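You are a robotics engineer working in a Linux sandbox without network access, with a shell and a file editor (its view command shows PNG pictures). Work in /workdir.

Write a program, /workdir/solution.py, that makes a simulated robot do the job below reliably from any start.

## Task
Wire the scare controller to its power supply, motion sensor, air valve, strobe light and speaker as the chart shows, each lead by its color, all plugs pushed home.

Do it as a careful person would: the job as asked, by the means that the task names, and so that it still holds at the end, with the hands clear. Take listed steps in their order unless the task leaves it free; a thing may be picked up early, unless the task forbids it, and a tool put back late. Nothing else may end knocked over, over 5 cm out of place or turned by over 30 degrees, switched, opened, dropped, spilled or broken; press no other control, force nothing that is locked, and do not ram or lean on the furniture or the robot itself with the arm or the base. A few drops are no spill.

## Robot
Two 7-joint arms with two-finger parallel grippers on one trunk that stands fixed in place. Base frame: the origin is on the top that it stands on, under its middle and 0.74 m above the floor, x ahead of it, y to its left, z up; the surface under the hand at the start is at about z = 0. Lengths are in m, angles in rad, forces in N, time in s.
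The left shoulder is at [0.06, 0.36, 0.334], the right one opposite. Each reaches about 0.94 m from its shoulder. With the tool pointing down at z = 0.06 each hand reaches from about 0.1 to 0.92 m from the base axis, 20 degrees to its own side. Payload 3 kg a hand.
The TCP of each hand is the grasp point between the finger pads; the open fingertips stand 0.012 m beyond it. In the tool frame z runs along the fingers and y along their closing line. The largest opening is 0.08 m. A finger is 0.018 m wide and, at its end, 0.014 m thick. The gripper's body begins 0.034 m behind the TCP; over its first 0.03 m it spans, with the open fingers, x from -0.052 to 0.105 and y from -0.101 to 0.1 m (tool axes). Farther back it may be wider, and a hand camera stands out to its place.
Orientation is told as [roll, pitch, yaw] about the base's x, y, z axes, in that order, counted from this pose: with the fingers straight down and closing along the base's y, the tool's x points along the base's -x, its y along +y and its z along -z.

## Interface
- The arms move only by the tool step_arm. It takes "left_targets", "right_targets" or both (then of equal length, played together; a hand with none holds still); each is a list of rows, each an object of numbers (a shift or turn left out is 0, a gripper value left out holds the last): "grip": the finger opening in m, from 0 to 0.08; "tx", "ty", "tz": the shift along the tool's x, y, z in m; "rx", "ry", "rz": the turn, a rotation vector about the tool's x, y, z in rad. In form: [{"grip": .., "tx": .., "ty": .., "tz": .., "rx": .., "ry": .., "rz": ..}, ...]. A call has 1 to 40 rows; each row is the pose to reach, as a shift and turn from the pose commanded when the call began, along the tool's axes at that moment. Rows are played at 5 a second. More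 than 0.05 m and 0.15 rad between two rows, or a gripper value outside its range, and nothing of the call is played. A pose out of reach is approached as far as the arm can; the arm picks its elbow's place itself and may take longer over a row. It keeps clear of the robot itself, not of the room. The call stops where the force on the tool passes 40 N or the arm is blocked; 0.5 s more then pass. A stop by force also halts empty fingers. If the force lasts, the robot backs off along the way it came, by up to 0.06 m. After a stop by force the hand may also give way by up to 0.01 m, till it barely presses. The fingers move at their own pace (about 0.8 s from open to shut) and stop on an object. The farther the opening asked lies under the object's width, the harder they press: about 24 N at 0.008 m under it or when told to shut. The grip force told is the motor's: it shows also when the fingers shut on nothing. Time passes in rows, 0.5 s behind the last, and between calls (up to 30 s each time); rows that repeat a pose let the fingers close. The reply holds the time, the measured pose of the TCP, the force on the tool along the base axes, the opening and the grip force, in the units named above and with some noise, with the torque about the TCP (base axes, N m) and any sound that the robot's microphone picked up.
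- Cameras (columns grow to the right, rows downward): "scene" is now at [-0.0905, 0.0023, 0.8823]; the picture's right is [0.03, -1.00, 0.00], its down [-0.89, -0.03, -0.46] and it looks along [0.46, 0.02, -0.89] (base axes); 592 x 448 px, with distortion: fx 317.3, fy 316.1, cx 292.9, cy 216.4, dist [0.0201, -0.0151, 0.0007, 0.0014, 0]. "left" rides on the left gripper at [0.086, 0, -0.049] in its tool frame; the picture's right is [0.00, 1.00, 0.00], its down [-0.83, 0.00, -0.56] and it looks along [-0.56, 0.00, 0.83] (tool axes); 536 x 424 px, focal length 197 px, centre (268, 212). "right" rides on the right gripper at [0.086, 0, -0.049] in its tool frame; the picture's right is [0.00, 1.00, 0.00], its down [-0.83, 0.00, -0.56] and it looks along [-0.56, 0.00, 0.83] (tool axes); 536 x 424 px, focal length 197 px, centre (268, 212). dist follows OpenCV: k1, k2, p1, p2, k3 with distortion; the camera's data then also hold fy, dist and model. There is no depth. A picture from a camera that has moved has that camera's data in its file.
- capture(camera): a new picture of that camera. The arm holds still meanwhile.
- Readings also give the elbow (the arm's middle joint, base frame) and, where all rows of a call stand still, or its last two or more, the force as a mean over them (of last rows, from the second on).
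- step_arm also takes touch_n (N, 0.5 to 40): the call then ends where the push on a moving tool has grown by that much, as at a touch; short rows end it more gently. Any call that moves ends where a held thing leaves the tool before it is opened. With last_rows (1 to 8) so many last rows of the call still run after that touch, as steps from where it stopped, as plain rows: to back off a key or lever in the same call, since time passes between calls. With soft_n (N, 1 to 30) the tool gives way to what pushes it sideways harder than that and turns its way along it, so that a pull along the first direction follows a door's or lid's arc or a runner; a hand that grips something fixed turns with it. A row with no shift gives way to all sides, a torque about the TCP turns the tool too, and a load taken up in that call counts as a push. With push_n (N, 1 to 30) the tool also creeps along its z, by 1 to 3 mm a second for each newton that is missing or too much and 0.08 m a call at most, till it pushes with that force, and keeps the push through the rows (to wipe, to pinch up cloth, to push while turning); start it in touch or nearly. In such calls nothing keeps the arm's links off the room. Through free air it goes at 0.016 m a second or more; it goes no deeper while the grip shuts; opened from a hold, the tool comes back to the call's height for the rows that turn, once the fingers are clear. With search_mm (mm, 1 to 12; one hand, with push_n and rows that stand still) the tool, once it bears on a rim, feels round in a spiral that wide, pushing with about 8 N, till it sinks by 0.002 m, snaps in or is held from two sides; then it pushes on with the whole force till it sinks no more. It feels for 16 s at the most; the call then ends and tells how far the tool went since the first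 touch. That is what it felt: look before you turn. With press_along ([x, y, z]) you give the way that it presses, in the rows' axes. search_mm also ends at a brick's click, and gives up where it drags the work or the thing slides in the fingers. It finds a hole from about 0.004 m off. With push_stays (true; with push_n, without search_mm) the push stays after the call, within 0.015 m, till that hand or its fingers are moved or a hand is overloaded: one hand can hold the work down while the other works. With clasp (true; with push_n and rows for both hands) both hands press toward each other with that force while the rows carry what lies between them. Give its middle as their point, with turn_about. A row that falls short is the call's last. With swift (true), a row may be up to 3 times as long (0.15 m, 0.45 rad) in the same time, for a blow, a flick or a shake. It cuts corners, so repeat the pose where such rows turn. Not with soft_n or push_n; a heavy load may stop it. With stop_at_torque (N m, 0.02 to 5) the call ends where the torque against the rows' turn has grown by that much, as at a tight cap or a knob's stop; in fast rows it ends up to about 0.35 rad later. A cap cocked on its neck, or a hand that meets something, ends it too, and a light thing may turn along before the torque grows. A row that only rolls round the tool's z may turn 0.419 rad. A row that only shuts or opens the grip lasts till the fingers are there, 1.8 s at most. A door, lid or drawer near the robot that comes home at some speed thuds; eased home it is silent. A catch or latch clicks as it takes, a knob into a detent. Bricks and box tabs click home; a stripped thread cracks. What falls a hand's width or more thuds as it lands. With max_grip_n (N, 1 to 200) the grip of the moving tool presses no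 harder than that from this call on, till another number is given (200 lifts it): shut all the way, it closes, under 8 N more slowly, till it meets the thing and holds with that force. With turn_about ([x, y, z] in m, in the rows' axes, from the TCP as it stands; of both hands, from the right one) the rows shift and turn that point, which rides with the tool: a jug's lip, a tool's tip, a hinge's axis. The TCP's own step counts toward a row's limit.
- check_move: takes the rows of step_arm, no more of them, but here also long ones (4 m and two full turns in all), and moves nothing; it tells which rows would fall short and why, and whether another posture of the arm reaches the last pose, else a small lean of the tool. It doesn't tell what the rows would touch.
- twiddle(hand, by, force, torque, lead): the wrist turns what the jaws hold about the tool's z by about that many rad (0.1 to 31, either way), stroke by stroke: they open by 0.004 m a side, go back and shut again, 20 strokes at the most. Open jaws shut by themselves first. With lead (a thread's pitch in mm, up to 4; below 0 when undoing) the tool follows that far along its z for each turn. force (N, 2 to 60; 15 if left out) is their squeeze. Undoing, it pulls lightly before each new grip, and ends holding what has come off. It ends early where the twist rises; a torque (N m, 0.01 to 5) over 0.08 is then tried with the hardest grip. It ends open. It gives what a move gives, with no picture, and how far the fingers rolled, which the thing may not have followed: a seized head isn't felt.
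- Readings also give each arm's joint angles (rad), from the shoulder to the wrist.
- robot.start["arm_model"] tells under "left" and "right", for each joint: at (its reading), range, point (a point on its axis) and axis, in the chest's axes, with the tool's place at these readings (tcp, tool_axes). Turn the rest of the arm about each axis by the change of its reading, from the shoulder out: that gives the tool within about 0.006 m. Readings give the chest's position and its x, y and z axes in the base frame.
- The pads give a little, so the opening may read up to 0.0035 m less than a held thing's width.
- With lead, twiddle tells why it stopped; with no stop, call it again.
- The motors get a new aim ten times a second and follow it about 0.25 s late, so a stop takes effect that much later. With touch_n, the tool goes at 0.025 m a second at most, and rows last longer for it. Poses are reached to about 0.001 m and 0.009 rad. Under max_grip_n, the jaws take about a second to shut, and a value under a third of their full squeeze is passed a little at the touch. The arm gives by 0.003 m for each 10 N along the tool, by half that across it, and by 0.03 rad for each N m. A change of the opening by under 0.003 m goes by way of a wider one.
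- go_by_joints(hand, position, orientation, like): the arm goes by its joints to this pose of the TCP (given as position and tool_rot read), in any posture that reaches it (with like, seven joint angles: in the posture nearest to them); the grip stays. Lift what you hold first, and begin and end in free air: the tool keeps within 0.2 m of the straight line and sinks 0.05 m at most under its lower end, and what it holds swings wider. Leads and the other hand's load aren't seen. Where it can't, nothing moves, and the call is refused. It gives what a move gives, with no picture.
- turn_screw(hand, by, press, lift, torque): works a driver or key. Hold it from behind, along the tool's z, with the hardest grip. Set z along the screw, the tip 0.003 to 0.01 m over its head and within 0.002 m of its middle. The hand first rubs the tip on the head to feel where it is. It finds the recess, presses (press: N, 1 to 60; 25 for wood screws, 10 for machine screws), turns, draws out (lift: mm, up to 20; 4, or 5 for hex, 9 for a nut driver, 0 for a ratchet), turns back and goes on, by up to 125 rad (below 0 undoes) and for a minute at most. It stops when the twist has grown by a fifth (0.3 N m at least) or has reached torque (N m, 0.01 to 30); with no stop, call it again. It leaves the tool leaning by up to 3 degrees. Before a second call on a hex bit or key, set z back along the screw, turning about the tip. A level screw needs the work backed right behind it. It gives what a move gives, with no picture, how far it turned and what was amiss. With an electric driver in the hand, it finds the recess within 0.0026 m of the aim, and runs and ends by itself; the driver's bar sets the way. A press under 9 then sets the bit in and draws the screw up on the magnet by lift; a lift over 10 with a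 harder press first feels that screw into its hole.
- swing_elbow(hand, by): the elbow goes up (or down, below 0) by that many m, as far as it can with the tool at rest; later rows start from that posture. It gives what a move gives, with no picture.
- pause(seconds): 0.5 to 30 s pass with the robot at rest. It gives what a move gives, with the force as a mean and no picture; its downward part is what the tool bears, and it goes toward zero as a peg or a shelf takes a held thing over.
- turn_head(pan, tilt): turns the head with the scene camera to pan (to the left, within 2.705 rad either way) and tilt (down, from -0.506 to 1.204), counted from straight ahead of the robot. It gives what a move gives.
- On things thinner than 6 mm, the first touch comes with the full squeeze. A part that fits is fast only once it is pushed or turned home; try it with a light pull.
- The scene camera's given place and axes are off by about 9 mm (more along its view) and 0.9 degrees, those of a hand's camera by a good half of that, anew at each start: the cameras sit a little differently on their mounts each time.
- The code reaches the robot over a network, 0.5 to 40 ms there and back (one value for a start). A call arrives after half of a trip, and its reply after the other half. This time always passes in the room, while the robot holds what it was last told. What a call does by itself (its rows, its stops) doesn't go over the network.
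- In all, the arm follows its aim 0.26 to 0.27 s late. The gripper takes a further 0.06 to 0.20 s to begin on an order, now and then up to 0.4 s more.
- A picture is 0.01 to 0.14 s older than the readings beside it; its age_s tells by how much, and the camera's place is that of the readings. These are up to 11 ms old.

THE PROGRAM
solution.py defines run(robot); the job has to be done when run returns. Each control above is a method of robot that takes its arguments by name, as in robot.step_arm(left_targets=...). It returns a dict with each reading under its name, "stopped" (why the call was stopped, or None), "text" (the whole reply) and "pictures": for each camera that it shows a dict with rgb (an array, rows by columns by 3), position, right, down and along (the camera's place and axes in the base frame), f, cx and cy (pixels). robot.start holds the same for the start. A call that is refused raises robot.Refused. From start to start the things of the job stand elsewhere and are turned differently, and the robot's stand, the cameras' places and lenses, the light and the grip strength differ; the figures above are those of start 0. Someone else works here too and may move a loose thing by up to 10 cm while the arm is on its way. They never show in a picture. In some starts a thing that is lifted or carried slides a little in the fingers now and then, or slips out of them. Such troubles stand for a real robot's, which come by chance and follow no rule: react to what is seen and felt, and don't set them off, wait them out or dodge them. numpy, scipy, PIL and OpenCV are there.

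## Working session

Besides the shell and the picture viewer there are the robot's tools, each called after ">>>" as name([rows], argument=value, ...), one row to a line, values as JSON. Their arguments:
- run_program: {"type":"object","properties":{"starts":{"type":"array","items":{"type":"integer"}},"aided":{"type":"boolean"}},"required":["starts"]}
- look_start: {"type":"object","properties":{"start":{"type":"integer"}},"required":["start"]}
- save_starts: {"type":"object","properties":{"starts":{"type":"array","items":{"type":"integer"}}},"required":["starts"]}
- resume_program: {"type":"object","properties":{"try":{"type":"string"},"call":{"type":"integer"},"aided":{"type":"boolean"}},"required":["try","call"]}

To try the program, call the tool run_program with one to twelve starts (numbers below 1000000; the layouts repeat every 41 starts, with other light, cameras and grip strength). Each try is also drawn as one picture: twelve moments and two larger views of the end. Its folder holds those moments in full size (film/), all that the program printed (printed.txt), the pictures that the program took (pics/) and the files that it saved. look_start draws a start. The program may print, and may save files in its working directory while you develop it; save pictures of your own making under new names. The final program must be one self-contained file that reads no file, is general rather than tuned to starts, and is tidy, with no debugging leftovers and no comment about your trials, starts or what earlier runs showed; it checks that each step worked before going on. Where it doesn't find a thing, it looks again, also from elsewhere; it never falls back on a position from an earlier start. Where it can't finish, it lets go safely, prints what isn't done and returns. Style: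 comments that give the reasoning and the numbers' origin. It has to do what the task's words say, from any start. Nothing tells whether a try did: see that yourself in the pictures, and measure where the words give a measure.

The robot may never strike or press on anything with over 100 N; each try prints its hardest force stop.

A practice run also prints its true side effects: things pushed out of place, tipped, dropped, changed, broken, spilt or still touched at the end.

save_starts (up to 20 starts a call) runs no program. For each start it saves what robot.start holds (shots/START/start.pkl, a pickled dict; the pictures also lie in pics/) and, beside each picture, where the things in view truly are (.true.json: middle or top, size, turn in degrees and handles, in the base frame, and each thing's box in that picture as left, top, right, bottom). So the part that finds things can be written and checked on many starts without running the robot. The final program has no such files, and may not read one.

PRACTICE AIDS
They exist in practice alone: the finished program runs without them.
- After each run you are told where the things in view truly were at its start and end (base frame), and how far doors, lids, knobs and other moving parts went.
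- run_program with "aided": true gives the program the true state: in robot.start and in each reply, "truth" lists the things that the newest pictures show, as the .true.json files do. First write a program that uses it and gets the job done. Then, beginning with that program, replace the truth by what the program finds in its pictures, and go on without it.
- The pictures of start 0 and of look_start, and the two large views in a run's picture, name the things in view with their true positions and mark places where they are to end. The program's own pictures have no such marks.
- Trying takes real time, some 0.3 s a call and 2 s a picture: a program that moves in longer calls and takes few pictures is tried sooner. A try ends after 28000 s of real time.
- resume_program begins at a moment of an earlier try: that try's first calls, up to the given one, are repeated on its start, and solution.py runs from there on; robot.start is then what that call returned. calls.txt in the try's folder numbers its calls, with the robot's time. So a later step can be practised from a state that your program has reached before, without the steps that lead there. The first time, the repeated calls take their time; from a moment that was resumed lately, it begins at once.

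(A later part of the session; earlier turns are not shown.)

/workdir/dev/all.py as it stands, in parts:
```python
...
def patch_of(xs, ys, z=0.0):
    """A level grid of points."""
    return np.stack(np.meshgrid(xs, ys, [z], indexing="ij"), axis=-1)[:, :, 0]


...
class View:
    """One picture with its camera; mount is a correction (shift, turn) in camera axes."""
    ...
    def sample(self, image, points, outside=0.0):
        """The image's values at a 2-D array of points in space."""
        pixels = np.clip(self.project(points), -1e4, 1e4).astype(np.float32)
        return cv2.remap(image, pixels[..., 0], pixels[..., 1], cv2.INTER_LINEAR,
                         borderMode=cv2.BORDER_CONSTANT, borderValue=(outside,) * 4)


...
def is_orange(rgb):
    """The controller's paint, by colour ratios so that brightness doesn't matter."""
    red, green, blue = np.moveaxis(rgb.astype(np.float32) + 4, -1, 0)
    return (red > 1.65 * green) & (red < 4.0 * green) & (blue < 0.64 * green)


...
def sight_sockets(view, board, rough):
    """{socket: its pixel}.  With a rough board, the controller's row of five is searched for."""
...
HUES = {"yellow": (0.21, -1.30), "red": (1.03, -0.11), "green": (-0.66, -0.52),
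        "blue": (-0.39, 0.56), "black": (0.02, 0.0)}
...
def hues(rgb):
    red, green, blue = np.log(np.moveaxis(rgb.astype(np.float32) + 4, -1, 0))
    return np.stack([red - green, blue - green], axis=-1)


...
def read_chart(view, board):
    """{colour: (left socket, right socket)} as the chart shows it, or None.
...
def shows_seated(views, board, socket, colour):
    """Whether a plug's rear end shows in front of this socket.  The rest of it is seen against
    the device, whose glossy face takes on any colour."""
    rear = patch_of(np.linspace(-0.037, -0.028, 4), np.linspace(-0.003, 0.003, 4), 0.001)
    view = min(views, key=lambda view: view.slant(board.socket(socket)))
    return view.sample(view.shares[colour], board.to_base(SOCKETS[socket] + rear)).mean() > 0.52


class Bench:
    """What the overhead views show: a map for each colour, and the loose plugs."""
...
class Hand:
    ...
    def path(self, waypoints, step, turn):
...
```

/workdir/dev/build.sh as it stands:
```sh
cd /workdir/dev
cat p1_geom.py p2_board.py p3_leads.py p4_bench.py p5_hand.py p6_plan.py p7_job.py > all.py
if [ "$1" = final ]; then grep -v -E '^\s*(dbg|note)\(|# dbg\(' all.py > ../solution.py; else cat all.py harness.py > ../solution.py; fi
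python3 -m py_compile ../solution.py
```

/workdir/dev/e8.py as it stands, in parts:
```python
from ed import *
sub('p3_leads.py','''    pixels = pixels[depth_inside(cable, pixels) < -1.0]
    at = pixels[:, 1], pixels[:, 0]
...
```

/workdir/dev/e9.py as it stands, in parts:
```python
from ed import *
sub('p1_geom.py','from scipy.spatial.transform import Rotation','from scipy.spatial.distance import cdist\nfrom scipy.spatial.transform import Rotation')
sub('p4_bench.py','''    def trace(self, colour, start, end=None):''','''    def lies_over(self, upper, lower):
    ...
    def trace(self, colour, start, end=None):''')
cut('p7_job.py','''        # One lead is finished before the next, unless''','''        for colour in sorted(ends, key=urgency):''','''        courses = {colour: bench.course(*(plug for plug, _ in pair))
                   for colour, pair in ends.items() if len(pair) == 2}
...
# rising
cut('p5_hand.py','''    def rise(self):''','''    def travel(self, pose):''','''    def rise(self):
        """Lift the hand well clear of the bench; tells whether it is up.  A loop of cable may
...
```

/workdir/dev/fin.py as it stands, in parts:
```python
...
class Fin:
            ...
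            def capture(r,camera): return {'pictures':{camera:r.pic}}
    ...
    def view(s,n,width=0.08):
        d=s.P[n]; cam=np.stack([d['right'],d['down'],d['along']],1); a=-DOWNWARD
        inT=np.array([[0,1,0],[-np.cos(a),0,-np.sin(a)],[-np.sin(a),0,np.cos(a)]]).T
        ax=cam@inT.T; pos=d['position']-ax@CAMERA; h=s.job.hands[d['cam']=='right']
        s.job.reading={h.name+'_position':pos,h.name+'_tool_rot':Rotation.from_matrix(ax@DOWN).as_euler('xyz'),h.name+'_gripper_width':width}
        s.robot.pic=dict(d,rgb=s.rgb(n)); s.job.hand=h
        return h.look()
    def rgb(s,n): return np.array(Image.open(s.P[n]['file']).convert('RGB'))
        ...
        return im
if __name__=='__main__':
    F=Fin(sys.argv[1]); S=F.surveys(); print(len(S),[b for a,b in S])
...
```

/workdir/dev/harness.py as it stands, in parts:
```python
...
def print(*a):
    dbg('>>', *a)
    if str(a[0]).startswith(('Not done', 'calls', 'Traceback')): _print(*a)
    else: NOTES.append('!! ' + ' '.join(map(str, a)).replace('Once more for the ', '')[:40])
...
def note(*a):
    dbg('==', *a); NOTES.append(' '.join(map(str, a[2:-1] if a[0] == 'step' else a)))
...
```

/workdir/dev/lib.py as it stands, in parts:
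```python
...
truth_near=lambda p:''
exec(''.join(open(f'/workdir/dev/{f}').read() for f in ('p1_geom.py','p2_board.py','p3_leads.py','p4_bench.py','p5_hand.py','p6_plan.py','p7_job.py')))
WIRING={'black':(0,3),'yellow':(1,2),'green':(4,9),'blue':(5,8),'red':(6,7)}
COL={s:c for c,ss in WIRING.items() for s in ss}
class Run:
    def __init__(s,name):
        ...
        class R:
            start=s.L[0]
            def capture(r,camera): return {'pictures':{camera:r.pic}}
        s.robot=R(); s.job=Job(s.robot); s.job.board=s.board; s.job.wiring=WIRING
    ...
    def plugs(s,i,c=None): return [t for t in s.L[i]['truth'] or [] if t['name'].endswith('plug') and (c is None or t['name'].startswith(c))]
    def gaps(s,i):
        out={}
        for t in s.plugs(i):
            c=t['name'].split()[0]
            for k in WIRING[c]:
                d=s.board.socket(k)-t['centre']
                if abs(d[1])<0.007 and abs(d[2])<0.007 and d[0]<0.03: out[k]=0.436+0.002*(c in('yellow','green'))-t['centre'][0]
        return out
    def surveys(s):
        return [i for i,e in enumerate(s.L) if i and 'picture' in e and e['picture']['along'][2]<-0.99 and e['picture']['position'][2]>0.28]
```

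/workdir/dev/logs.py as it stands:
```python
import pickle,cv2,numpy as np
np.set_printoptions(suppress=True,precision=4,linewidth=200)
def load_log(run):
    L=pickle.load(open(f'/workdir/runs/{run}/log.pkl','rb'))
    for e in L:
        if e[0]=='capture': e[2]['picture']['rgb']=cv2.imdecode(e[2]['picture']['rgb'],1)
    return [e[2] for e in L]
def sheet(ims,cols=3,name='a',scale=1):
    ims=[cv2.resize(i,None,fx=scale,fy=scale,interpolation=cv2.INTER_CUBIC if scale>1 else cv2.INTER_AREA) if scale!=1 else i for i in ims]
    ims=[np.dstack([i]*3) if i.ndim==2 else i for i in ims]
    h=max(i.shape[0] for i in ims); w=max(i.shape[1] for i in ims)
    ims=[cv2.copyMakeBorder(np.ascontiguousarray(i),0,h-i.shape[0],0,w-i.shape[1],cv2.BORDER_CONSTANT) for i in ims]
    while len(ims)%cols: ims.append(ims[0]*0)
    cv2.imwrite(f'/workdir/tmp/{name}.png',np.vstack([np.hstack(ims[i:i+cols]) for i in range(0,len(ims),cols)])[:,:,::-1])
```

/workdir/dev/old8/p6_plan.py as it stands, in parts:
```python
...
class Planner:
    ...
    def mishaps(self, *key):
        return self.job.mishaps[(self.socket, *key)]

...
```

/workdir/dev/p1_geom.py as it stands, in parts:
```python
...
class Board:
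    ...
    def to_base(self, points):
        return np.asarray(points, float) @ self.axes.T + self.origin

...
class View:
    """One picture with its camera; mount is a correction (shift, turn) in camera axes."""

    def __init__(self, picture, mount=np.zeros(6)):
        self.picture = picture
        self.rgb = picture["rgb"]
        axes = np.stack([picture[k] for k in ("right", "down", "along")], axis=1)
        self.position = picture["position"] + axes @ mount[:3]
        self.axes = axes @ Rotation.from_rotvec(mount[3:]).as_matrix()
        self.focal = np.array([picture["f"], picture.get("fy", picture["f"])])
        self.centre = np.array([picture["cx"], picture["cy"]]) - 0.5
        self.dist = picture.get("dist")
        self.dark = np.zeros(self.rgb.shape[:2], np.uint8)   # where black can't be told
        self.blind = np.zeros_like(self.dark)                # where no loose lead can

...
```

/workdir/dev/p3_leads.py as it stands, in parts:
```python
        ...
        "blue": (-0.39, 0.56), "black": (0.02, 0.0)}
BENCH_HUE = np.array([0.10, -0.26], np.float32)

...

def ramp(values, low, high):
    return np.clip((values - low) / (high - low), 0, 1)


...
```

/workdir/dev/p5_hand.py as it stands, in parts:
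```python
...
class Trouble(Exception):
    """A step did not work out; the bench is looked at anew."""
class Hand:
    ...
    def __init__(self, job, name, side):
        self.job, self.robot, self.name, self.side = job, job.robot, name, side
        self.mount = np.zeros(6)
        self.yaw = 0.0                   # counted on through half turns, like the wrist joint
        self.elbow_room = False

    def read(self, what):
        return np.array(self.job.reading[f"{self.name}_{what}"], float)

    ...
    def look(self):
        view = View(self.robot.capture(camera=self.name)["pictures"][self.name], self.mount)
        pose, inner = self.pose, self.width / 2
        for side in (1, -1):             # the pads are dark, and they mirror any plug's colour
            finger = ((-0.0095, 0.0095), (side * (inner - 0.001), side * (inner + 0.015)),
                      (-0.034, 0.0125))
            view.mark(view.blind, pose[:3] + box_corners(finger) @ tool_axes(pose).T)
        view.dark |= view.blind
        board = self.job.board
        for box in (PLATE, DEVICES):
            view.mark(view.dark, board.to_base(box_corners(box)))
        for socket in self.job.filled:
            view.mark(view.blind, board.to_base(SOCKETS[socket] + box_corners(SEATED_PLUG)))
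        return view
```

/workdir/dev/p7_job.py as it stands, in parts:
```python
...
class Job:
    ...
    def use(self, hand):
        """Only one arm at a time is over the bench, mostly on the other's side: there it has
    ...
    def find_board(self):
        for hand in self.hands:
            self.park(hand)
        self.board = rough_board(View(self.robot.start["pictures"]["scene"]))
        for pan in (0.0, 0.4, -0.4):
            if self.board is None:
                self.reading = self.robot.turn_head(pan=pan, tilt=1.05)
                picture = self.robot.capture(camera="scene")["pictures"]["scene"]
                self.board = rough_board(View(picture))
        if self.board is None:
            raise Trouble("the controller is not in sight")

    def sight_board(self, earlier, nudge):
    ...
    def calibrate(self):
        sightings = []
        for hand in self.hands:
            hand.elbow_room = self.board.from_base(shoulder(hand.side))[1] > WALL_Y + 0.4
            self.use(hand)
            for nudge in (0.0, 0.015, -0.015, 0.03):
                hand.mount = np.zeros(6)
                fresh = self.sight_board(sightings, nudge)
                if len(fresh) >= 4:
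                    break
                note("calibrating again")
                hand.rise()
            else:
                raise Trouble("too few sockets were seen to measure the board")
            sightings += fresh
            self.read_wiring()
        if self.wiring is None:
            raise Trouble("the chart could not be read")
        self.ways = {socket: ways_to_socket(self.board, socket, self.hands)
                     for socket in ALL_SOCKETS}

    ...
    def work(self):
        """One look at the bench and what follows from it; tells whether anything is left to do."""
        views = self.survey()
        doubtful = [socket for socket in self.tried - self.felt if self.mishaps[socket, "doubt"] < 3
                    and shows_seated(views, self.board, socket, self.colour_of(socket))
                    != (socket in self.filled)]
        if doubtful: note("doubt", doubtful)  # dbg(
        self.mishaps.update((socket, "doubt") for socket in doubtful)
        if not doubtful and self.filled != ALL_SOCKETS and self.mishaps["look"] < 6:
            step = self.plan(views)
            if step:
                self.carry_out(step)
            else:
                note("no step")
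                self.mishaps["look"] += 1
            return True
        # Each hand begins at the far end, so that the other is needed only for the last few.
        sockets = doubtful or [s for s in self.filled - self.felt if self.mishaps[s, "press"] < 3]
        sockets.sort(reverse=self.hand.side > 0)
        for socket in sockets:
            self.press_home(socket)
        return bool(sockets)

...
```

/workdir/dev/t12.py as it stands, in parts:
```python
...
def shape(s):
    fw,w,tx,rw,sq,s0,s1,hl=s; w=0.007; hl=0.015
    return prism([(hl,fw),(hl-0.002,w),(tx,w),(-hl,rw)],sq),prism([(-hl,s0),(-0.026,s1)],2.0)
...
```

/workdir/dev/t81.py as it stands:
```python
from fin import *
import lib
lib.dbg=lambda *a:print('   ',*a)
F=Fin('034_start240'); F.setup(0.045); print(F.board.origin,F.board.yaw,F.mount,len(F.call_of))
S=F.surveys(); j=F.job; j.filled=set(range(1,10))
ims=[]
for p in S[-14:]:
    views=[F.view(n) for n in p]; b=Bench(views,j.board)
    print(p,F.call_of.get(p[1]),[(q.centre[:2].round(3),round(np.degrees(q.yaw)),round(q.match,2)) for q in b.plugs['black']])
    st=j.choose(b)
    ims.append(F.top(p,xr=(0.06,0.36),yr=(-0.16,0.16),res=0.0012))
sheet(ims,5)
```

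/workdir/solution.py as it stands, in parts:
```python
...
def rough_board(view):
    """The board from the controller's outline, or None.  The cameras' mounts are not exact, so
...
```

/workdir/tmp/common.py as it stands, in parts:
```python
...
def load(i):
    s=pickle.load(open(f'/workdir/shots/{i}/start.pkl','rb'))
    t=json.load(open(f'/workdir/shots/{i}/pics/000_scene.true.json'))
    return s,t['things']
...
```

>>> save_starts(starts=[380,381,382,383,384,385,386,387,388,389,390,391,392,393,394,395,396,397,398,399])

```text
shots/380: start.pkl, pics/000_scene.true.json, pics/000_right.true.json, pics/000_left.true.json
shots/381: start.pkl, pics/000_scene.true.json, pics/000_right.true.json, pics/000_left.true.json
shots/382: start.pkl, pics/000_scene.true.json, pics/000_right.true.json, pics/000_left.true.json
shots/383: start.pkl, pics/000_scene.true.json, pics/000_right.true.json, pics/000_left.true.json
shots/384: start.pkl, pics/000_scene.true.json, pics/000_right.true.json, pics/000_left.true.json
shots/385: start.pkl, pics/000_scene.true.json, pics/000_right.true.json, pics/000_left.true.json
shots/386: start.pkl, pics/000_scene.true.json, pics/000_right.true.json, pics/000_left.true.json
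shots/387: start.pkl, pics/000_scene.true.json, pics/000_right.true.json, pics/000_left.true.json
shots/388: start.pkl, pics/000_scene.true.json, pics/000_right.true.json, pics/000_left.true.json
shots/389: start.pkl, pics/000_scene.true.json, pics/000_right.true.json, pics/000_left.true.json
shots/390: start.pkl, pics/000_scene.true.json, pics/000_right.true.json, pics/000_left.true.json
shots/391: start.pkl, pics/000_scene.true.json, pics/000_right.true.json, pics/000_left.true.json
shots/392: start.pkl, pics/000_scene.true.json, pics/000_right.true.json, pics/000_left.true.json
shots/393: start.pkl, pics/000_scene.true.json, pics/000_right.true.json, pics/000_left.true.json
shots/394: start.pkl, pics/000_scene.true.json, pics/000_right.true.json, pics/000_left.true.json
shots/395: start.pkl, pics/000_scene.true.json, pics/000_right.true.json, pics/000_left.true.json
shots/396: start.pkl, pics/000_scene.true.json, pics/000_right.true.json, pics/000_left.true.json
shots/397: start.pkl, pics/000_scene.true.json, pics/000_right.true.json, pics/000_left.true.json
shots/398: start.pkl, pics/000_scene.true.json, pics/000_right.true.json, pics/000_left.true.json
shots/399: start.pkl, pics/000_scene.true.json, pics/000_right.true.json, pics/000_left.true.json
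```

```bash
cd /workdir/dev && cat > t84.py <<'EOF'
from lib import *
import glob,os
rows=[]
for d in sorted(glob.glob('/workdir/shots/*'),key=lambda d:int(os.path.basename(d))):
    n=int(os.path.basename(d)); S=pickle.load(open(d+'/start.pkl','rb'))
    for cam in ('left','right','scene'):
        v=View(S['pictures'][cam]); f=v.rgb.astype(np.float32)
        hue=hues(cv2.GaussianBlur(f,(0,0),1.0))
        P=patch_of(np.arange(0.2,0.42,0.004),np.arange(-0.3,0.3,0.004)) if cam=='scene' else patch_of(np.arange(0.57,0.65,0.004),np.arange(-0.45,0.35,0.004))
        ok=v.sample(np.ones(f.shape[:2],np.float32),P)>0.99
        if cam!='scene':
            P2=patch_of(np.arange(0.3,0.43,0.004),np.arange(-0.45,0.35,0.004)); ok2=v.sample(np.ones(f.shape[:2],np.float32),P2)>0.99
            if ok2.sum()>300: P,ok=P2,ok2
        h=np.median(v.sample(hue,P)[ok],axis=0); g=f.mean(2)
        grey=np.median(v.sample(g,P)[ok])
        noise=np.median(abs(cv2.Laplacian(g,cv2.CV_32F)))/0.6745/np.sqrt(20)
        a=np.hypot(*np.gradient(cv2.GaussianBlur(g,(0,0),0.5))); b=np.hypot(*np.gradient(cv2.GaussianBlur(g,(0,0),2.0)))
        sharp=np.percentile(a,99.7)/np.percentile(b,99.7)
        rows.append((n,cam,*h,grey,noise,sharp,ok.sum()))
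pickle.dump(rows,open('/workdir/tmp/cams.pkl','wb'))
for kind in (('left','right'),('scene',)):
    R=[r for r in rows if r[1] in kind]; A=np.array([r[2:] for r in R])
    print(kind,len(R)); print(np.percentile(A,[0,2,10,50,90,98,100],axis=0).round(3))
    for k,nm in enumerate(('red','blue','grey','noise','sharp')):
        o=np.argsort(A[:,k]); print(nm,'low',[(R[i][0],R[i][1][0],round(float(A[i,k]),2)) for i in o[:4]],'high',[(R[i][0],R[i][1][0],round(float(A[i,k]),2)) for i in o[-4:]])
EOF
python3 t84.py
```

```text
('left', 'right') 280
[[  -0.038   -0.387   67.927    0.774    1.872  339.   ]
 [   0.022   -0.281   73.751    0.774    2.009  509.44 ]
 [   0.043   -0.262   83.627    0.884    2.182  943.7  ]
 [   0.078   -0.224  100.125    0.995    2.83  2929.   ]
 [   0.114   -0.082  115.65     1.216    3.488 4422.1  ]
 [   0.14    -0.05   130.605    1.216    3.729 5232.08 ]
 [   0.355   -0.011  160.437    1.437    4.073 6122.   ]]
red low [(26, 'l', -0.04), (4, 'l', 0.01), (329, 'r', 0.01), (8, 'l', 0.02)] high [(374, 'l', 0.15), (350, 'l', 0.17), (348, 'r', 0.21), (322, 'r', 0.36)]
blue low [(322, 'r', -0.39), (305, 'r', -0.34), (350, 'l', -0.31), (348, 'r', -0.3)] high [(366, 'l', -0.04), (6, 'l', -0.04), (8, 'l', -0.03), (26, 'l', -0.01)]
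grey low [(313, 'l', 67.93), (352, 'l', 69.31), (38, 'l', 71.19), (0, 'l', 72.11)] high [(357, 'l', 142.66), (367, 'r', 143.17), (23, 'l', 150.19), (331, 'r', 160.44)]
noise low [(323, 'r', 0.77), (24, 'r', 0.77), (31, 'r', 0.77), (34, 'r', 0.77)] high [(349, 'l', 1.33), (384, 'l', 1.33), (307, 'l', 1.44), (348, 'l', 1.44)]
sharp low [(11, 'l', 1.87), (334, 'l', 1.91), (34, 'r', 1.92), (390, 'l', 1.93)] high [(354, 'r', 3.79), (326, 'r', 3.84), (385, 'r', 3.86), (365, 'r', 4.07)]
('scene',) 140
[[  -0.075   -0.368   71.505    0.884    2.061 8250.   ]
 [   0.018   -0.301   80.039    0.884    2.12  8250.   ]
 [   0.048   -0.277   86.508    0.884    2.167 8250.   ]
 [   0.082   -0.251   95.074    0.884    2.357 8250.   ]
 [   0.112   -0.217  103.902    0.995    2.601 8250.   ]
 [   0.144   -0.195  109.971    1.105    2.658 8250.   ]
 [   0.157   -0.142  123.469    1.216    2.697 8250.   ]]
red low [(344, 's', -0.07), (15, 's', 0.0), (2, 's', 0.0), (372, 's', 0.02)] high [(391, 's', 0.14), (355, 's', 0.15), (378, 's', 0.15), (357, 's', 0.16)]
blue low [(311, 's', -0.37), (357, 's', -0.32), (3, 's', -0.31), (350, 's', -0.3)] high [(15, 's', -0.2), (35, 's', -0.19), (312, 's', -0.18), (344, 's', -0.14)]
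grey low [(331, 's', 71.51), (352, 's', 79.1), (339, 's', 79.79), (301, 's', 80.11)] high [(8, 's', 109.64), (19, 's', 111.14), (308, 's', 114.0), (353, 's', 123.47)]
noise low [(13, 's', 0.88), (379, 's', 0.88), (385, 's', 0.88), (350, 's', 0.88)] high [(363, 's', 1.11), (373, 's', 1.11), (8, 's', 1.11), (353, 's', 1.22)]
sharp low [(315, 's', 2.06), (364, 's', 2.09), (5, 's', 2.11), (348, 's', 2.12)] high [(346, 's', 2.65), (391, 's', 2.67), (14, 's', 2.68), (3, 's', 2.7)]
```

```bash
cd /workdir/dev && cat > t85.py <<'EOF'
from lib import *
ims=[]
for n,c in ((322,'right'),(305,'right'),(348,'right'),(331,'right'),(313,'left'),(348,'left'),(344,'scene'),(311,'scene'),(353,'scene'),(331,'scene'),(334,'left'),(26,'left')):
    im=pickle.load(open(f'/workdir/shots/{n}/start.pkl','rb'))['pictures'][c]['rgb']
    im=cv2.resize(im,(322,254),interpolation=cv2.INTER_AREA); cv2.putText(im,f'{n} {c}',(3,14),0,0.5,(255,0,255),1); ims.append(im)
sheet(ims,4)
EOF
python3 t85.py
```

```text
(no output)
```

View /workdir/tmp/a.png

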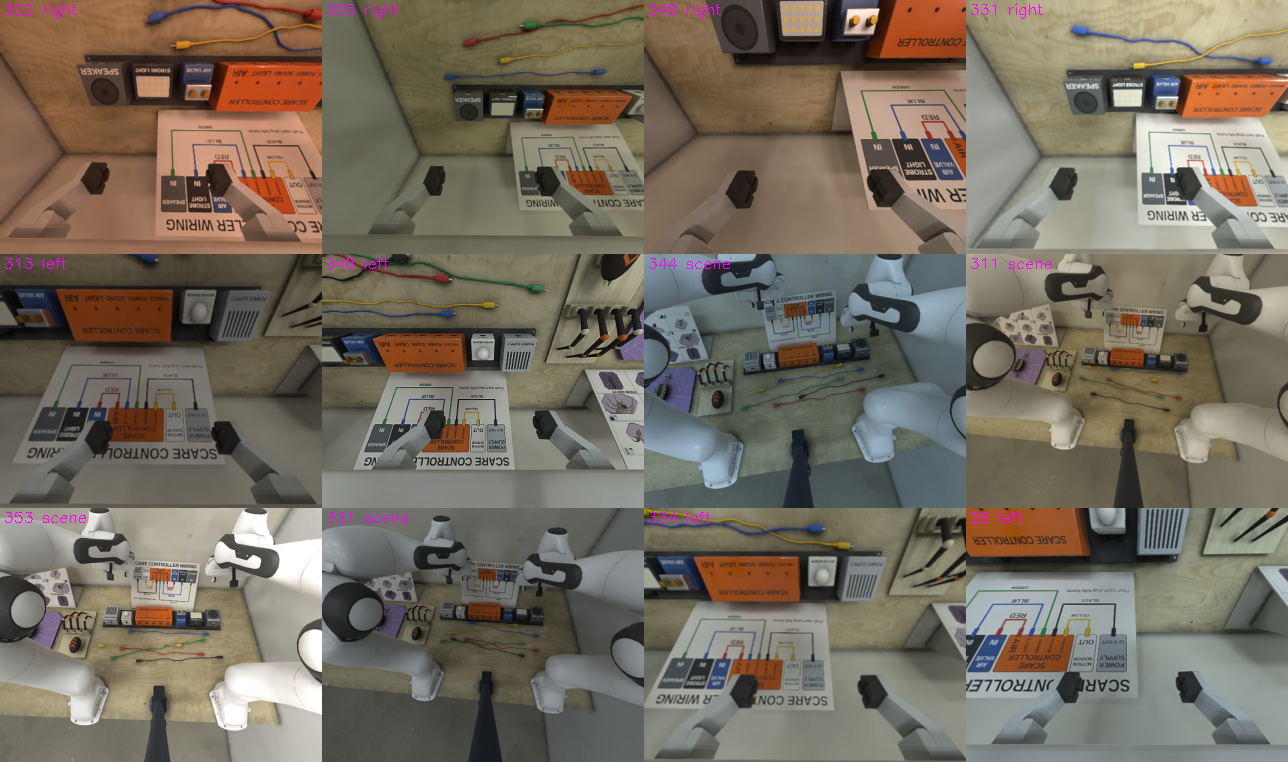

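```bash
cd /workdir/dev && mkdir -p old15 && cp p?_*.py old15/ && cp ../solution.py old15/solution_final.py && python3 - <<'EOF'
def sub(f,a,b):
    s=open(f).read(); assert s.count(a)==1,(f,a,s.count(a)); open(f,'w').write(s.replace(a,b))
sub('p1_geom.py','''    """One picture with its camera; mount is a correction (shift, turn) in camera axes."""

    def __init__(self, picture, mount=np.zeros(6)):
        self.picture = picture
        self.rgb = picture["rgb"]
''','''    """One picture with its camera.  The mount is a correction (shift, turn) in camera axes, and
    the gains are one for red, green and blue."""

    def __init__(self, picture, mount=np.zeros(6), gains=1.0):
        self.picture = picture
        self.rgb = np.float32(picture["rgb"] * gains)
''')
sub('p3_leads.py','BENCH_HUE = np.array([0.10, -0.26], np.float32)','BENCH_HUE = np.array([0.07, -0.23], np.float32)      # as an average camera shows the plywood')
sub('p3_leads.py','''def ramp(values, low, high):''','''def white_balance(picture, bench):
    """The gains that give the bench its usual hue, given a patch of points on it.  A camera's
    colour cast can be as strong as the whole difference between the bench and a black lead."""
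    view = View(picture)
    seen = view.sample(np.ones_like(view.rgb[..., 0]), bench) > 0.99
    red, blue = BENCH_HUE - np.median(view.sample(hues(view.rgb), bench)[seen], axis=0)
    return np.exp([red, 0.0, blue])


def ramp(values, low, high):''')
sub('p5_hand.py','''        self.mount = np.zeros(6)
        self.yaw = 0.0 ''','''        self.mount, self.gains = np.zeros(6), None
        self.yaw = 0.0 ''')
sub('p5_hand.py','''        view = View(self.robot.capture(camera=self.name)["pictures"][self.name], self.mount)
''','''        picture, board = self.robot.capture(camera=self.name)["pictures"][self.name], self.job.board
        if self.gains is None:
            bench = patch_of(np.arange(-0.15, -0.05, 0.002), np.arange(-0.2, 0.2, 0.002))
            self.gains = white_balance(picture, board.to_base(bench))
        view = View(picture, self.mount, self.gains)
''')
sub('p5_hand.py','''        view.dark |= view.blind
        board = self.job.board
''','''        view.dark |= view.blind
''')
sub('p7_job.py','''        self.board = rough_board(View(self.robot.start["pictures"]["scene"]))
        for pan in (0.0, 0.4, -0.4):
            if self.board is None:
                self.reading = self.robot.turn_head(pan=pan, tilt=1.05)
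                picture = self.robot.capture(camera="scene")["pictures"]["scene"]
                self.board = rough_board(View(picture))
        if self.board is None:
            raise Trouble("the controller is not in sight")
''','''        bench = patch_of(np.arange(0.15, 0.32, 0.004), np.arange(-0.2, 0.2, 0.004))
        reply = self.robot.start
        for pan in (None, 0.0, 0.4, -0.4):
            if pan is not None:
                self.reading = self.robot.turn_head(pan=pan, tilt=1.05)
                reply = self.robot.capture(camera="scene")
            picture = reply["pictures"]["scene"]
            self.board = rough_board(View(picture, gains=white_balance(picture, bench)))
            if self.board:
                return
        raise Trouble("the controller is not in sight")
''')
sub('p7_job.py','self.mishaps["look"] < 6:','self.mishaps["look"] < 10:')
sub('p7_job.py','''                note("no step")
                self.mishaps["look"] += 1
''','''                note("no step")
                self.mishaps["look"] += 1
                self.use(self.hands[self.hand.side > 0])     # the other camera may see better
''')
EOF
grep -n "astype(np.float32)" p?_*.py
```

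```text
p1_geom.py:175:        pixels = np.clip(self.project(points), -1e4, 1e4).astype(np.float32)
p2_board.py:6:    red, green, blue = np.moveaxis(rgb.astype(np.float32) + 4, -1, 0)
p2_board.py:20:    mask = (labels == largest).astype(np.float32)
p2_board.py:46:    face = view.sample(view.rgb.astype(np.float32).mean(axis=2), points)
p2_board.py:49:    whole = (radius <= 22).astype(np.float32)
p2_board.py:54:        ring = ((radius >= inner) & (radius < inner + 1.375)).astype(np.float32)
p3_leads.py:11:    red, green, blue = np.log(np.moveaxis(rgb.astype(np.float32) + 4, -1, 0))
p3_leads.py:30:    hue = hues(cv2.GaussianBlur(rgb.astype(np.float32), (0, 0), 0.6))
p3_leads.py:46:        grey = rgb.astype(np.float32).mean(axis=2) + 1
p3_leads.py:48:        lit /= cv2.blur(bench.astype(np.float32), (91, 91)) + 0.02
p3_leads.py:82:        line = (left + below * down + steps[:, None] * (right - left)).astype(np.float32)
p3_leads.py:84:                          borderMode=cv2.BORDER_REPLICATE)[0].astype(np.float32)
p3_leads.py:133:    outline = corners[cv2.convexHull(corners.astype(np.float32), returnPoints=False)[:, 0]]
p4_bench.py:51:        own = self.maps[colour].astype(np.float32)
p4_bench.py:53:        filled = np.maximum(own, 0.5 * others).astype(np.float32)    # a lead may lie over it
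p4_bench.py:127:            tones = np.log(view.sample(view.rgb.astype(np.float32), strip) + 10)
```

```bash
cd /workdir/dev && python3 - <<'EOF'
def sub(f,a,b):
    s=open(f).read(); assert s.count(a)==1,(f,a,s.count(a)); open(f,'w').write(s.replace(a,b))
sub('p2_board.py','np.moveaxis(rgb.astype(np.float32) + 4, -1, 0)','np.moveaxis(rgb + 4, -1, 0)')
sub('p2_board.py','view.rgb.astype(np.float32).mean(axis=2)','view.rgb.mean(axis=2)')
sub('p3_leads.py','np.moveaxis(rgb.astype(np.float32) + 4, -1, 0)','np.moveaxis(rgb + 4, -1, 0)')
sub('p3_leads.py','cv2.GaussianBlur(rgb.astype(np.float32), (0, 0), 0.6)','cv2.GaussianBlur(rgb, (0, 0), 0.6)')
sub('p3_leads.py','grey = rgb.astype(np.float32).mean(axis=2) + 1','grey = rgb.mean(axis=2) + 1')
sub('p3_leads.py','BORDER_REPLICATE)[0].astype(np.float32)','BORDER_REPLICATE)[0]')
sub('p4_bench.py','view.sample(view.rgb.astype(np.float32), strip)','view.sample(view.rgb, strip)')
sub('p3_leads.py','''    red, blue = BENCH_HUE - np''','''    if not seen.any():
        return np.ones(3)
    red, blue = BENCH_HUE - np''')
sub('p7_job.py','hand.mount = np.zeros(6)','hand.mount, hand.gains = np.zeros(6), None')
EOF
cat > t86.py <<'EOF'
from lib import *
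import glob,os
from multiprocessing import Pool
bench = patch_of(np.arange(0.15, 0.32, 0.004), np.arange(-0.2, 0.2, 0.004))
def one(n):
    p=pickle.load(open(f'/workdir/shots/{n}/start.pkl','rb'))['pictures']['scene']; out=[]
    for cast,wb in (((1,1,1),0),((1,1,1),1),((0.72,1,1.25),1),((1.35,1,0.8),1)):
        q=dict(p,rgb=np.uint8(np.clip(p['rgb']*np.array(cast),0,255)))
        b=rough_board(View(q,gains=white_balance(q,bench) if wb else 1.0))
        out.append(None if b is None else np.r_[b.origin[:2],b.yaw])
    return n,out,white_balance(p,bench)
if __name__=='__main__':
    ns=sorted(int(os.path.basename(d)) for d in glob.glob('/workdir/shots/*'))
    with Pool(2) as P: res=P.map(one,ns)
    for k in range(4):
        ok=np.array([r[1][k] for r in res if r[1][k] is not None]); d=np.array([r[1][k]-r[1][1] for r in res if r[1][k] is not None and r[1][1] is not None])
        print(k,'none',[r[0] for r in res if r[1][k] is None],'x range',ok[:,0].min().round(3),ok[:,0].max().round(3),'yaw',abs(ok[:,2]).max().round(3),'max diff',abs(d).max(0))
    print(np.percentile([r[2] for r in res],[0,10,50,90,100],axis=0))
EOF
time python3 t86.py; python3 t81.py | grep -v above | cut -c1-170
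```

```text
0 none [] x range 0.414 0.488 yaw 0.045 max diff [0.0011 0.0021 0.0248]
1 none [] x range 0.415 0.487 yaw 0.043 max diff [0. 0. 0.]
2 none [] x range 0.414 0.488 yaw 0.046 max diff [0.002  0.0028 0.0318]
3 none [] x range 0.414 0.487 yaw 0.044 max diff [0.002  0.0039 0.0301]
[[0.9121 1.     0.9159]
 [0.9599 1.     0.9876]
 [0.9897 1.     1.0225]
 [1.0222 1.     1.0498]
 [1.1523 1.     1.1464]]
[0.4508 0.0445 0.    ] -0.0011639019258727925 {'left': array([-0.0006, -0.0077, -0.0006, -0.0032, -0.0037,  0.0125]), 'right': array([-0.0028, -0.0008, -0.0041, -0.01  , 
(1023, 1025) 959 []
    option black 0 [ 0.2116 -0.095   0.006 ] -86 m0.00 c0.00 pinned None False (2.27, 'cable', 'left', array([ 0.1816, -0.0118,  0.012 , -1.5007,  0.    ,  0.    ]))
(1047, 1049) 983 [(array([0.187, 0.004]), -19, np.float64(0.8))]
    option black 0 [0.1869 0.0037 0.0065] -19 m0.80 c0.00 pinned None False (0.39, 'across', 'right', None)
(1074, 1077) 1010 [(array([ 0.186, -0.001]), -21, np.float64(0.79))]
    option black 0 [ 0.1858 -0.0009  0.0062] -21 m0.79 c0.00 pinned None False (0.48, 'across', 'right', None)
(1088, 1091) 1024 [(array([ 0.191, -0.003]), -22, np.float64(0.69))]
    option black 0 [ 0.1906 -0.0031  0.0067] -22 m0.69 c0.00 pinned None False (0.58, 'across', 'right', None)
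(1091, 1094) 1027 [(array([ 0.19 , -0.003]), -21, np.float64(0.79))]
    option black 0 [ 0.1899 -0.0025  0.007 ] -21 m0.79 c0.00 pinned None False (0.59, 'across', 'right', None)
(1094, 1097) 1030 [(array([ 0.19 , -0.003]), -21, np.float64(0.79))]
    option black 0 [ 0.1899 -0.0025  0.007 ] -21 m0.79 c0.00 pinned None False (0.62, 'across', 'right', None)
(1104, 1107) 1040 [(array([ 0.186, -0.001]), -20, np.float64(0.79))]
    option black 0 [ 0.1863 -0.0012  0.0063] -20 m0.79 c0.00 pinned None False (0.54, 'across', 'right', None)
(1107, 1110) 1043 [(array([ 0.191, -0.003]), -23, np.float64(0.69))]
    option black 0 [ 0.1912 -0.0033  0.0067] -23 m0.69 c0.00 pinned None False (0.59, 'across', 'right', None)
(1110, 1113) 1046 [(array([ 0.191, -0.003]), -23, np.float64(0.69))]
    option black 0 [ 0.1912 -0.0033  0.0067] -23 m0.69 c0.00 pinned None False (0.59, 'across', 'right', None)
(1136, 1139) 1071 [(array([0.294, 0.188]), -69, np.float64(0.77))]
    option black 0 [0.2944 0.1876 0.007 ] -69 m0.77 c0.00 pinned None False (1.3, 'reversed', 'right', array([0.2619, 0.0319, 0.0184, 1.9368, 0.26  , 0.    ]))
(1139, 1142) 1074 [(array([0.297, 0.182]), -66, np.float64(0.71)), (array([0.292, 0.197]), -71, np.float64(0.7))]
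    option black 0 [0.2971 0.1815 0.0075] -66 m0.71 c0.00 pinned None False (1.12, 'reversed', 'right', array([0.2617, 0.0327, 0.0159, 1.9983, 0.26  , 0.    ]))
(1167, 1170) 1102 [(array([ 0.249, -0.027]), -85, np.float64(0.76))]
    option black 0 [ 0.2493 -0.0265  0.0079] -85 m0.76 c0.00 pinned None False (0.55, 'across', 'left', None)
(1170, 1173) 1105 [(array([ 0.248, -0.028]), -79, np.float64(0.72))]
    option black 0 [ 0.2483 -0.0284  0.0068] -79 m0.72 c0.00 pinned None False (0.33, 'across', 'left', None)
(1240, 1242) 1173 [(array([ 0.249, -0.029]), -80, np.float64(0.73))]
    option black 0 [ 0.2487 -0.0292  0.0069] -80 m0.73 c0.00 pinned None False (0.27, 'across', 'left', None)
real	0m10.785s
user	0m18.724s
sys	0m1.790s
```

```bash
cd /workdir/dev && cat > t87.py <<'EOF'
import sys,os,glob
mode=sys.argv[1]
src=open('lib.py').read()
if mode=='old': src=src.replace("/workdir/dev/{f}","/workdir/dev/old15/{f}")
exec(src)
from multiprocessing import Pool
cast={'old':(1,1,1),'new':(1,1,1),'pink':(1.3,1,0.85),'blue':(0.8,1,1.2),'bright':(1.7,1.7,1.7),'dark':(0.55,0.55,0.55)}[mode]
def one(name):
    R=Run(name); job=R.job
    for e in R.L[1:]:
        e['picture']['rgb']=np.uint8(np.clip(e['picture']['rgb']*np.array(cast)+0.5,0,255))
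    for cam in ('left','right'):
        R.view(next(i for i,e in enumerate(R.L) if i and e['camera']==cam))
    S=R.surveys(); pairs=[(a,b) for a,b in zip(S,S[1:]) if b==a+1][::2][:9]
    tot=hit=false=0; err=[]; seat=[0,0]
    for a,b in pairs:
        job.filled=set(R.gaps(a))|set(R.gaps(b))
        views=[R.view(a),R.view(b)]; B=Bench(views,R.board)
        for s in range(10):
            seat[0]+=1; seat[1]+=shows_seated(views,R.board,s,COL[s])!=(s in job.filled)
        for c in HUES:
            T={tuple(t['centre']) for i in (a,b) for t in R.plugs(i,c) if t['centre'][2]<0.03}
            n=sum(s not in job.filled for s in WIRING[c]); F=B.plugs[c][:n]
            T=[np.array(t) for t in T]; T=[t for i,t in enumerate(T) if all(np.linalg.norm(t-u)>0.005 for u in T[:i])]
            for t in T:
                tot+=1; d=min([np.linalg.norm((p.centre-t)[:2]) for p in F]+[1])
                if d<0.007: hit+=1; err.append(d)
            false+=sum(all(np.linalg.norm((p.centre-t)[:2])>=0.007 for t in T) for p in F)
    # chart, and sockets in the calibration views
    charts=[read_chart(R.view(i),R.board)==WIRING for i,e in enumerate(R.L) if 0<i<9 and abs(e['reading'][e['camera']+'_position'][2]-0.24)<0.01]
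    job.filled=set(); so=sum(len(sight_sockets(R.view(i),R.board,False)) for i in range(1,6))
    return tot,hit,false,np.sum(err),*seat,len(charts),sum(charts),so
if __name__=='__main__':
    names=[os.path.basename(d) for d in sorted(glob.glob('/workdir/runs/031_*'))]
    with Pool(2) as P: r=np.sum(P.map(one,names),axis=0)
    print(mode,'plugs %d found %d false %d'%tuple(r[:3]),'mean err mm %.2f'%(1000*r[3]/r[1]),'seat checks %d wrong %d charts %d read %d sockets %d'%tuple(r[4:]))
EOF
for m in old new pink blue; do timeout 280 python3 t87.py $m; done
```

```text
old plugs 677 found 673 false 2 mean err mm 1.86 seat checks 1080 wrong 0 charts 12 read 12 sockets 377
new plugs 677 found 673 false 2 mean err mm 1.87 seat checks 1080 wrong 0 charts 12 read 12 sockets 377
pink plugs 677 found 673 false 2 mean err mm 1.87 seat checks 1080 wrong 0 charts 12 read 11 sockets 377
blue plugs 677 found 673 false 2 mean err mm 1.87 seat checks 1080 wrong 0 charts 12 read 12 sockets 377
```

```bash
cd /workdir/dev && for m in bright dark; do timeout 280 python3 t87.py $m; done; bash build.sh && wc -l ../solution.py
```

```text
bright plugs 677 found 670 false 2 mean err mm 1.90 seat checks 1080 wrong 0 charts 12 read 9 sockets 379
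dark plugs 677 found 672 false 2 mean err mm 1.86 seat checks 1080 wrong 0 charts 12 read 12 sockets 370
1963 ../solution.py
```

```bash
cd /workdir/dev && cat > t88.py <<'EOF'
from lib import *
import glob,os
names=[os.path.basename(d) for d in sorted(glob.glob('/workdir/runs/031_*'))]
ims=[]
for name in names:
    R=Run(name); i=next(i for i,e in enumerate(R.L) if 0<i<9 and abs(e['reading'][e['camera']+'_position'][2]-0.24)<0.01)
    raw=[R.L[k]['picture']['rgb'] for k in (1,i)]; out=[]
    for g in (1,1.2,1.4,1.55,1.7,1.9):
        for k,r in zip((1,i),raw): R.L[k]['picture']['rgb']=np.uint8(np.clip(r*g+0.5,0,255))
        for h in R.job.hands: h.gains=None
        v1=R.view(1); v=R.view(i); ok=read_chart(v,R.board)==WIRING
        out.append('%d%d'%(ok,rough_board(v1) is not None))
        if not ok and len(ims)<6 and '0' not in ''.join(o[0] for o in out[:-1]):
            im=np.uint8(np.clip(v.rgb,0,255)); im2=im.copy(); im2[is_orange(v.rgb)]=(255,0,255); ims+= [im[100:330,130:430],im2[100:330,130:430]]
    print(name,int(np.median(raw[0][:100])),out)
sheet(ims,4)
EOF
python3 t88.py
```

```text
031_start128 101 ['11', '11', '11', '11', '11', '11']
031_start133 93 ['11', '11', '11', '11', '11', '01']
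031_start141 122 ['11', '11', '11', '11', '11', '01']
031_start145 101 ['11', '11', '11', '11', '11', '11']
031_start148 110 ['11', '11', '11', '11', '01', '00']
031_start152 76 ['11', '11', '11', '11', '11', '11']
031_start153 109 ['11', '11', '11', '11', '11', '01']
031_start154 113 ['11', '11', '11', '11', '11', '01']
031_start156 78 ['11', '11', '11', '11', '11', '11']
031_start157 99 ['11', '11', '11', '11', '11', '11']
031_start74 142 ['11', '11', '01', '00', '00', '00']
031_start92 113 ['11', '11', '11', '11', '01', '01']
```

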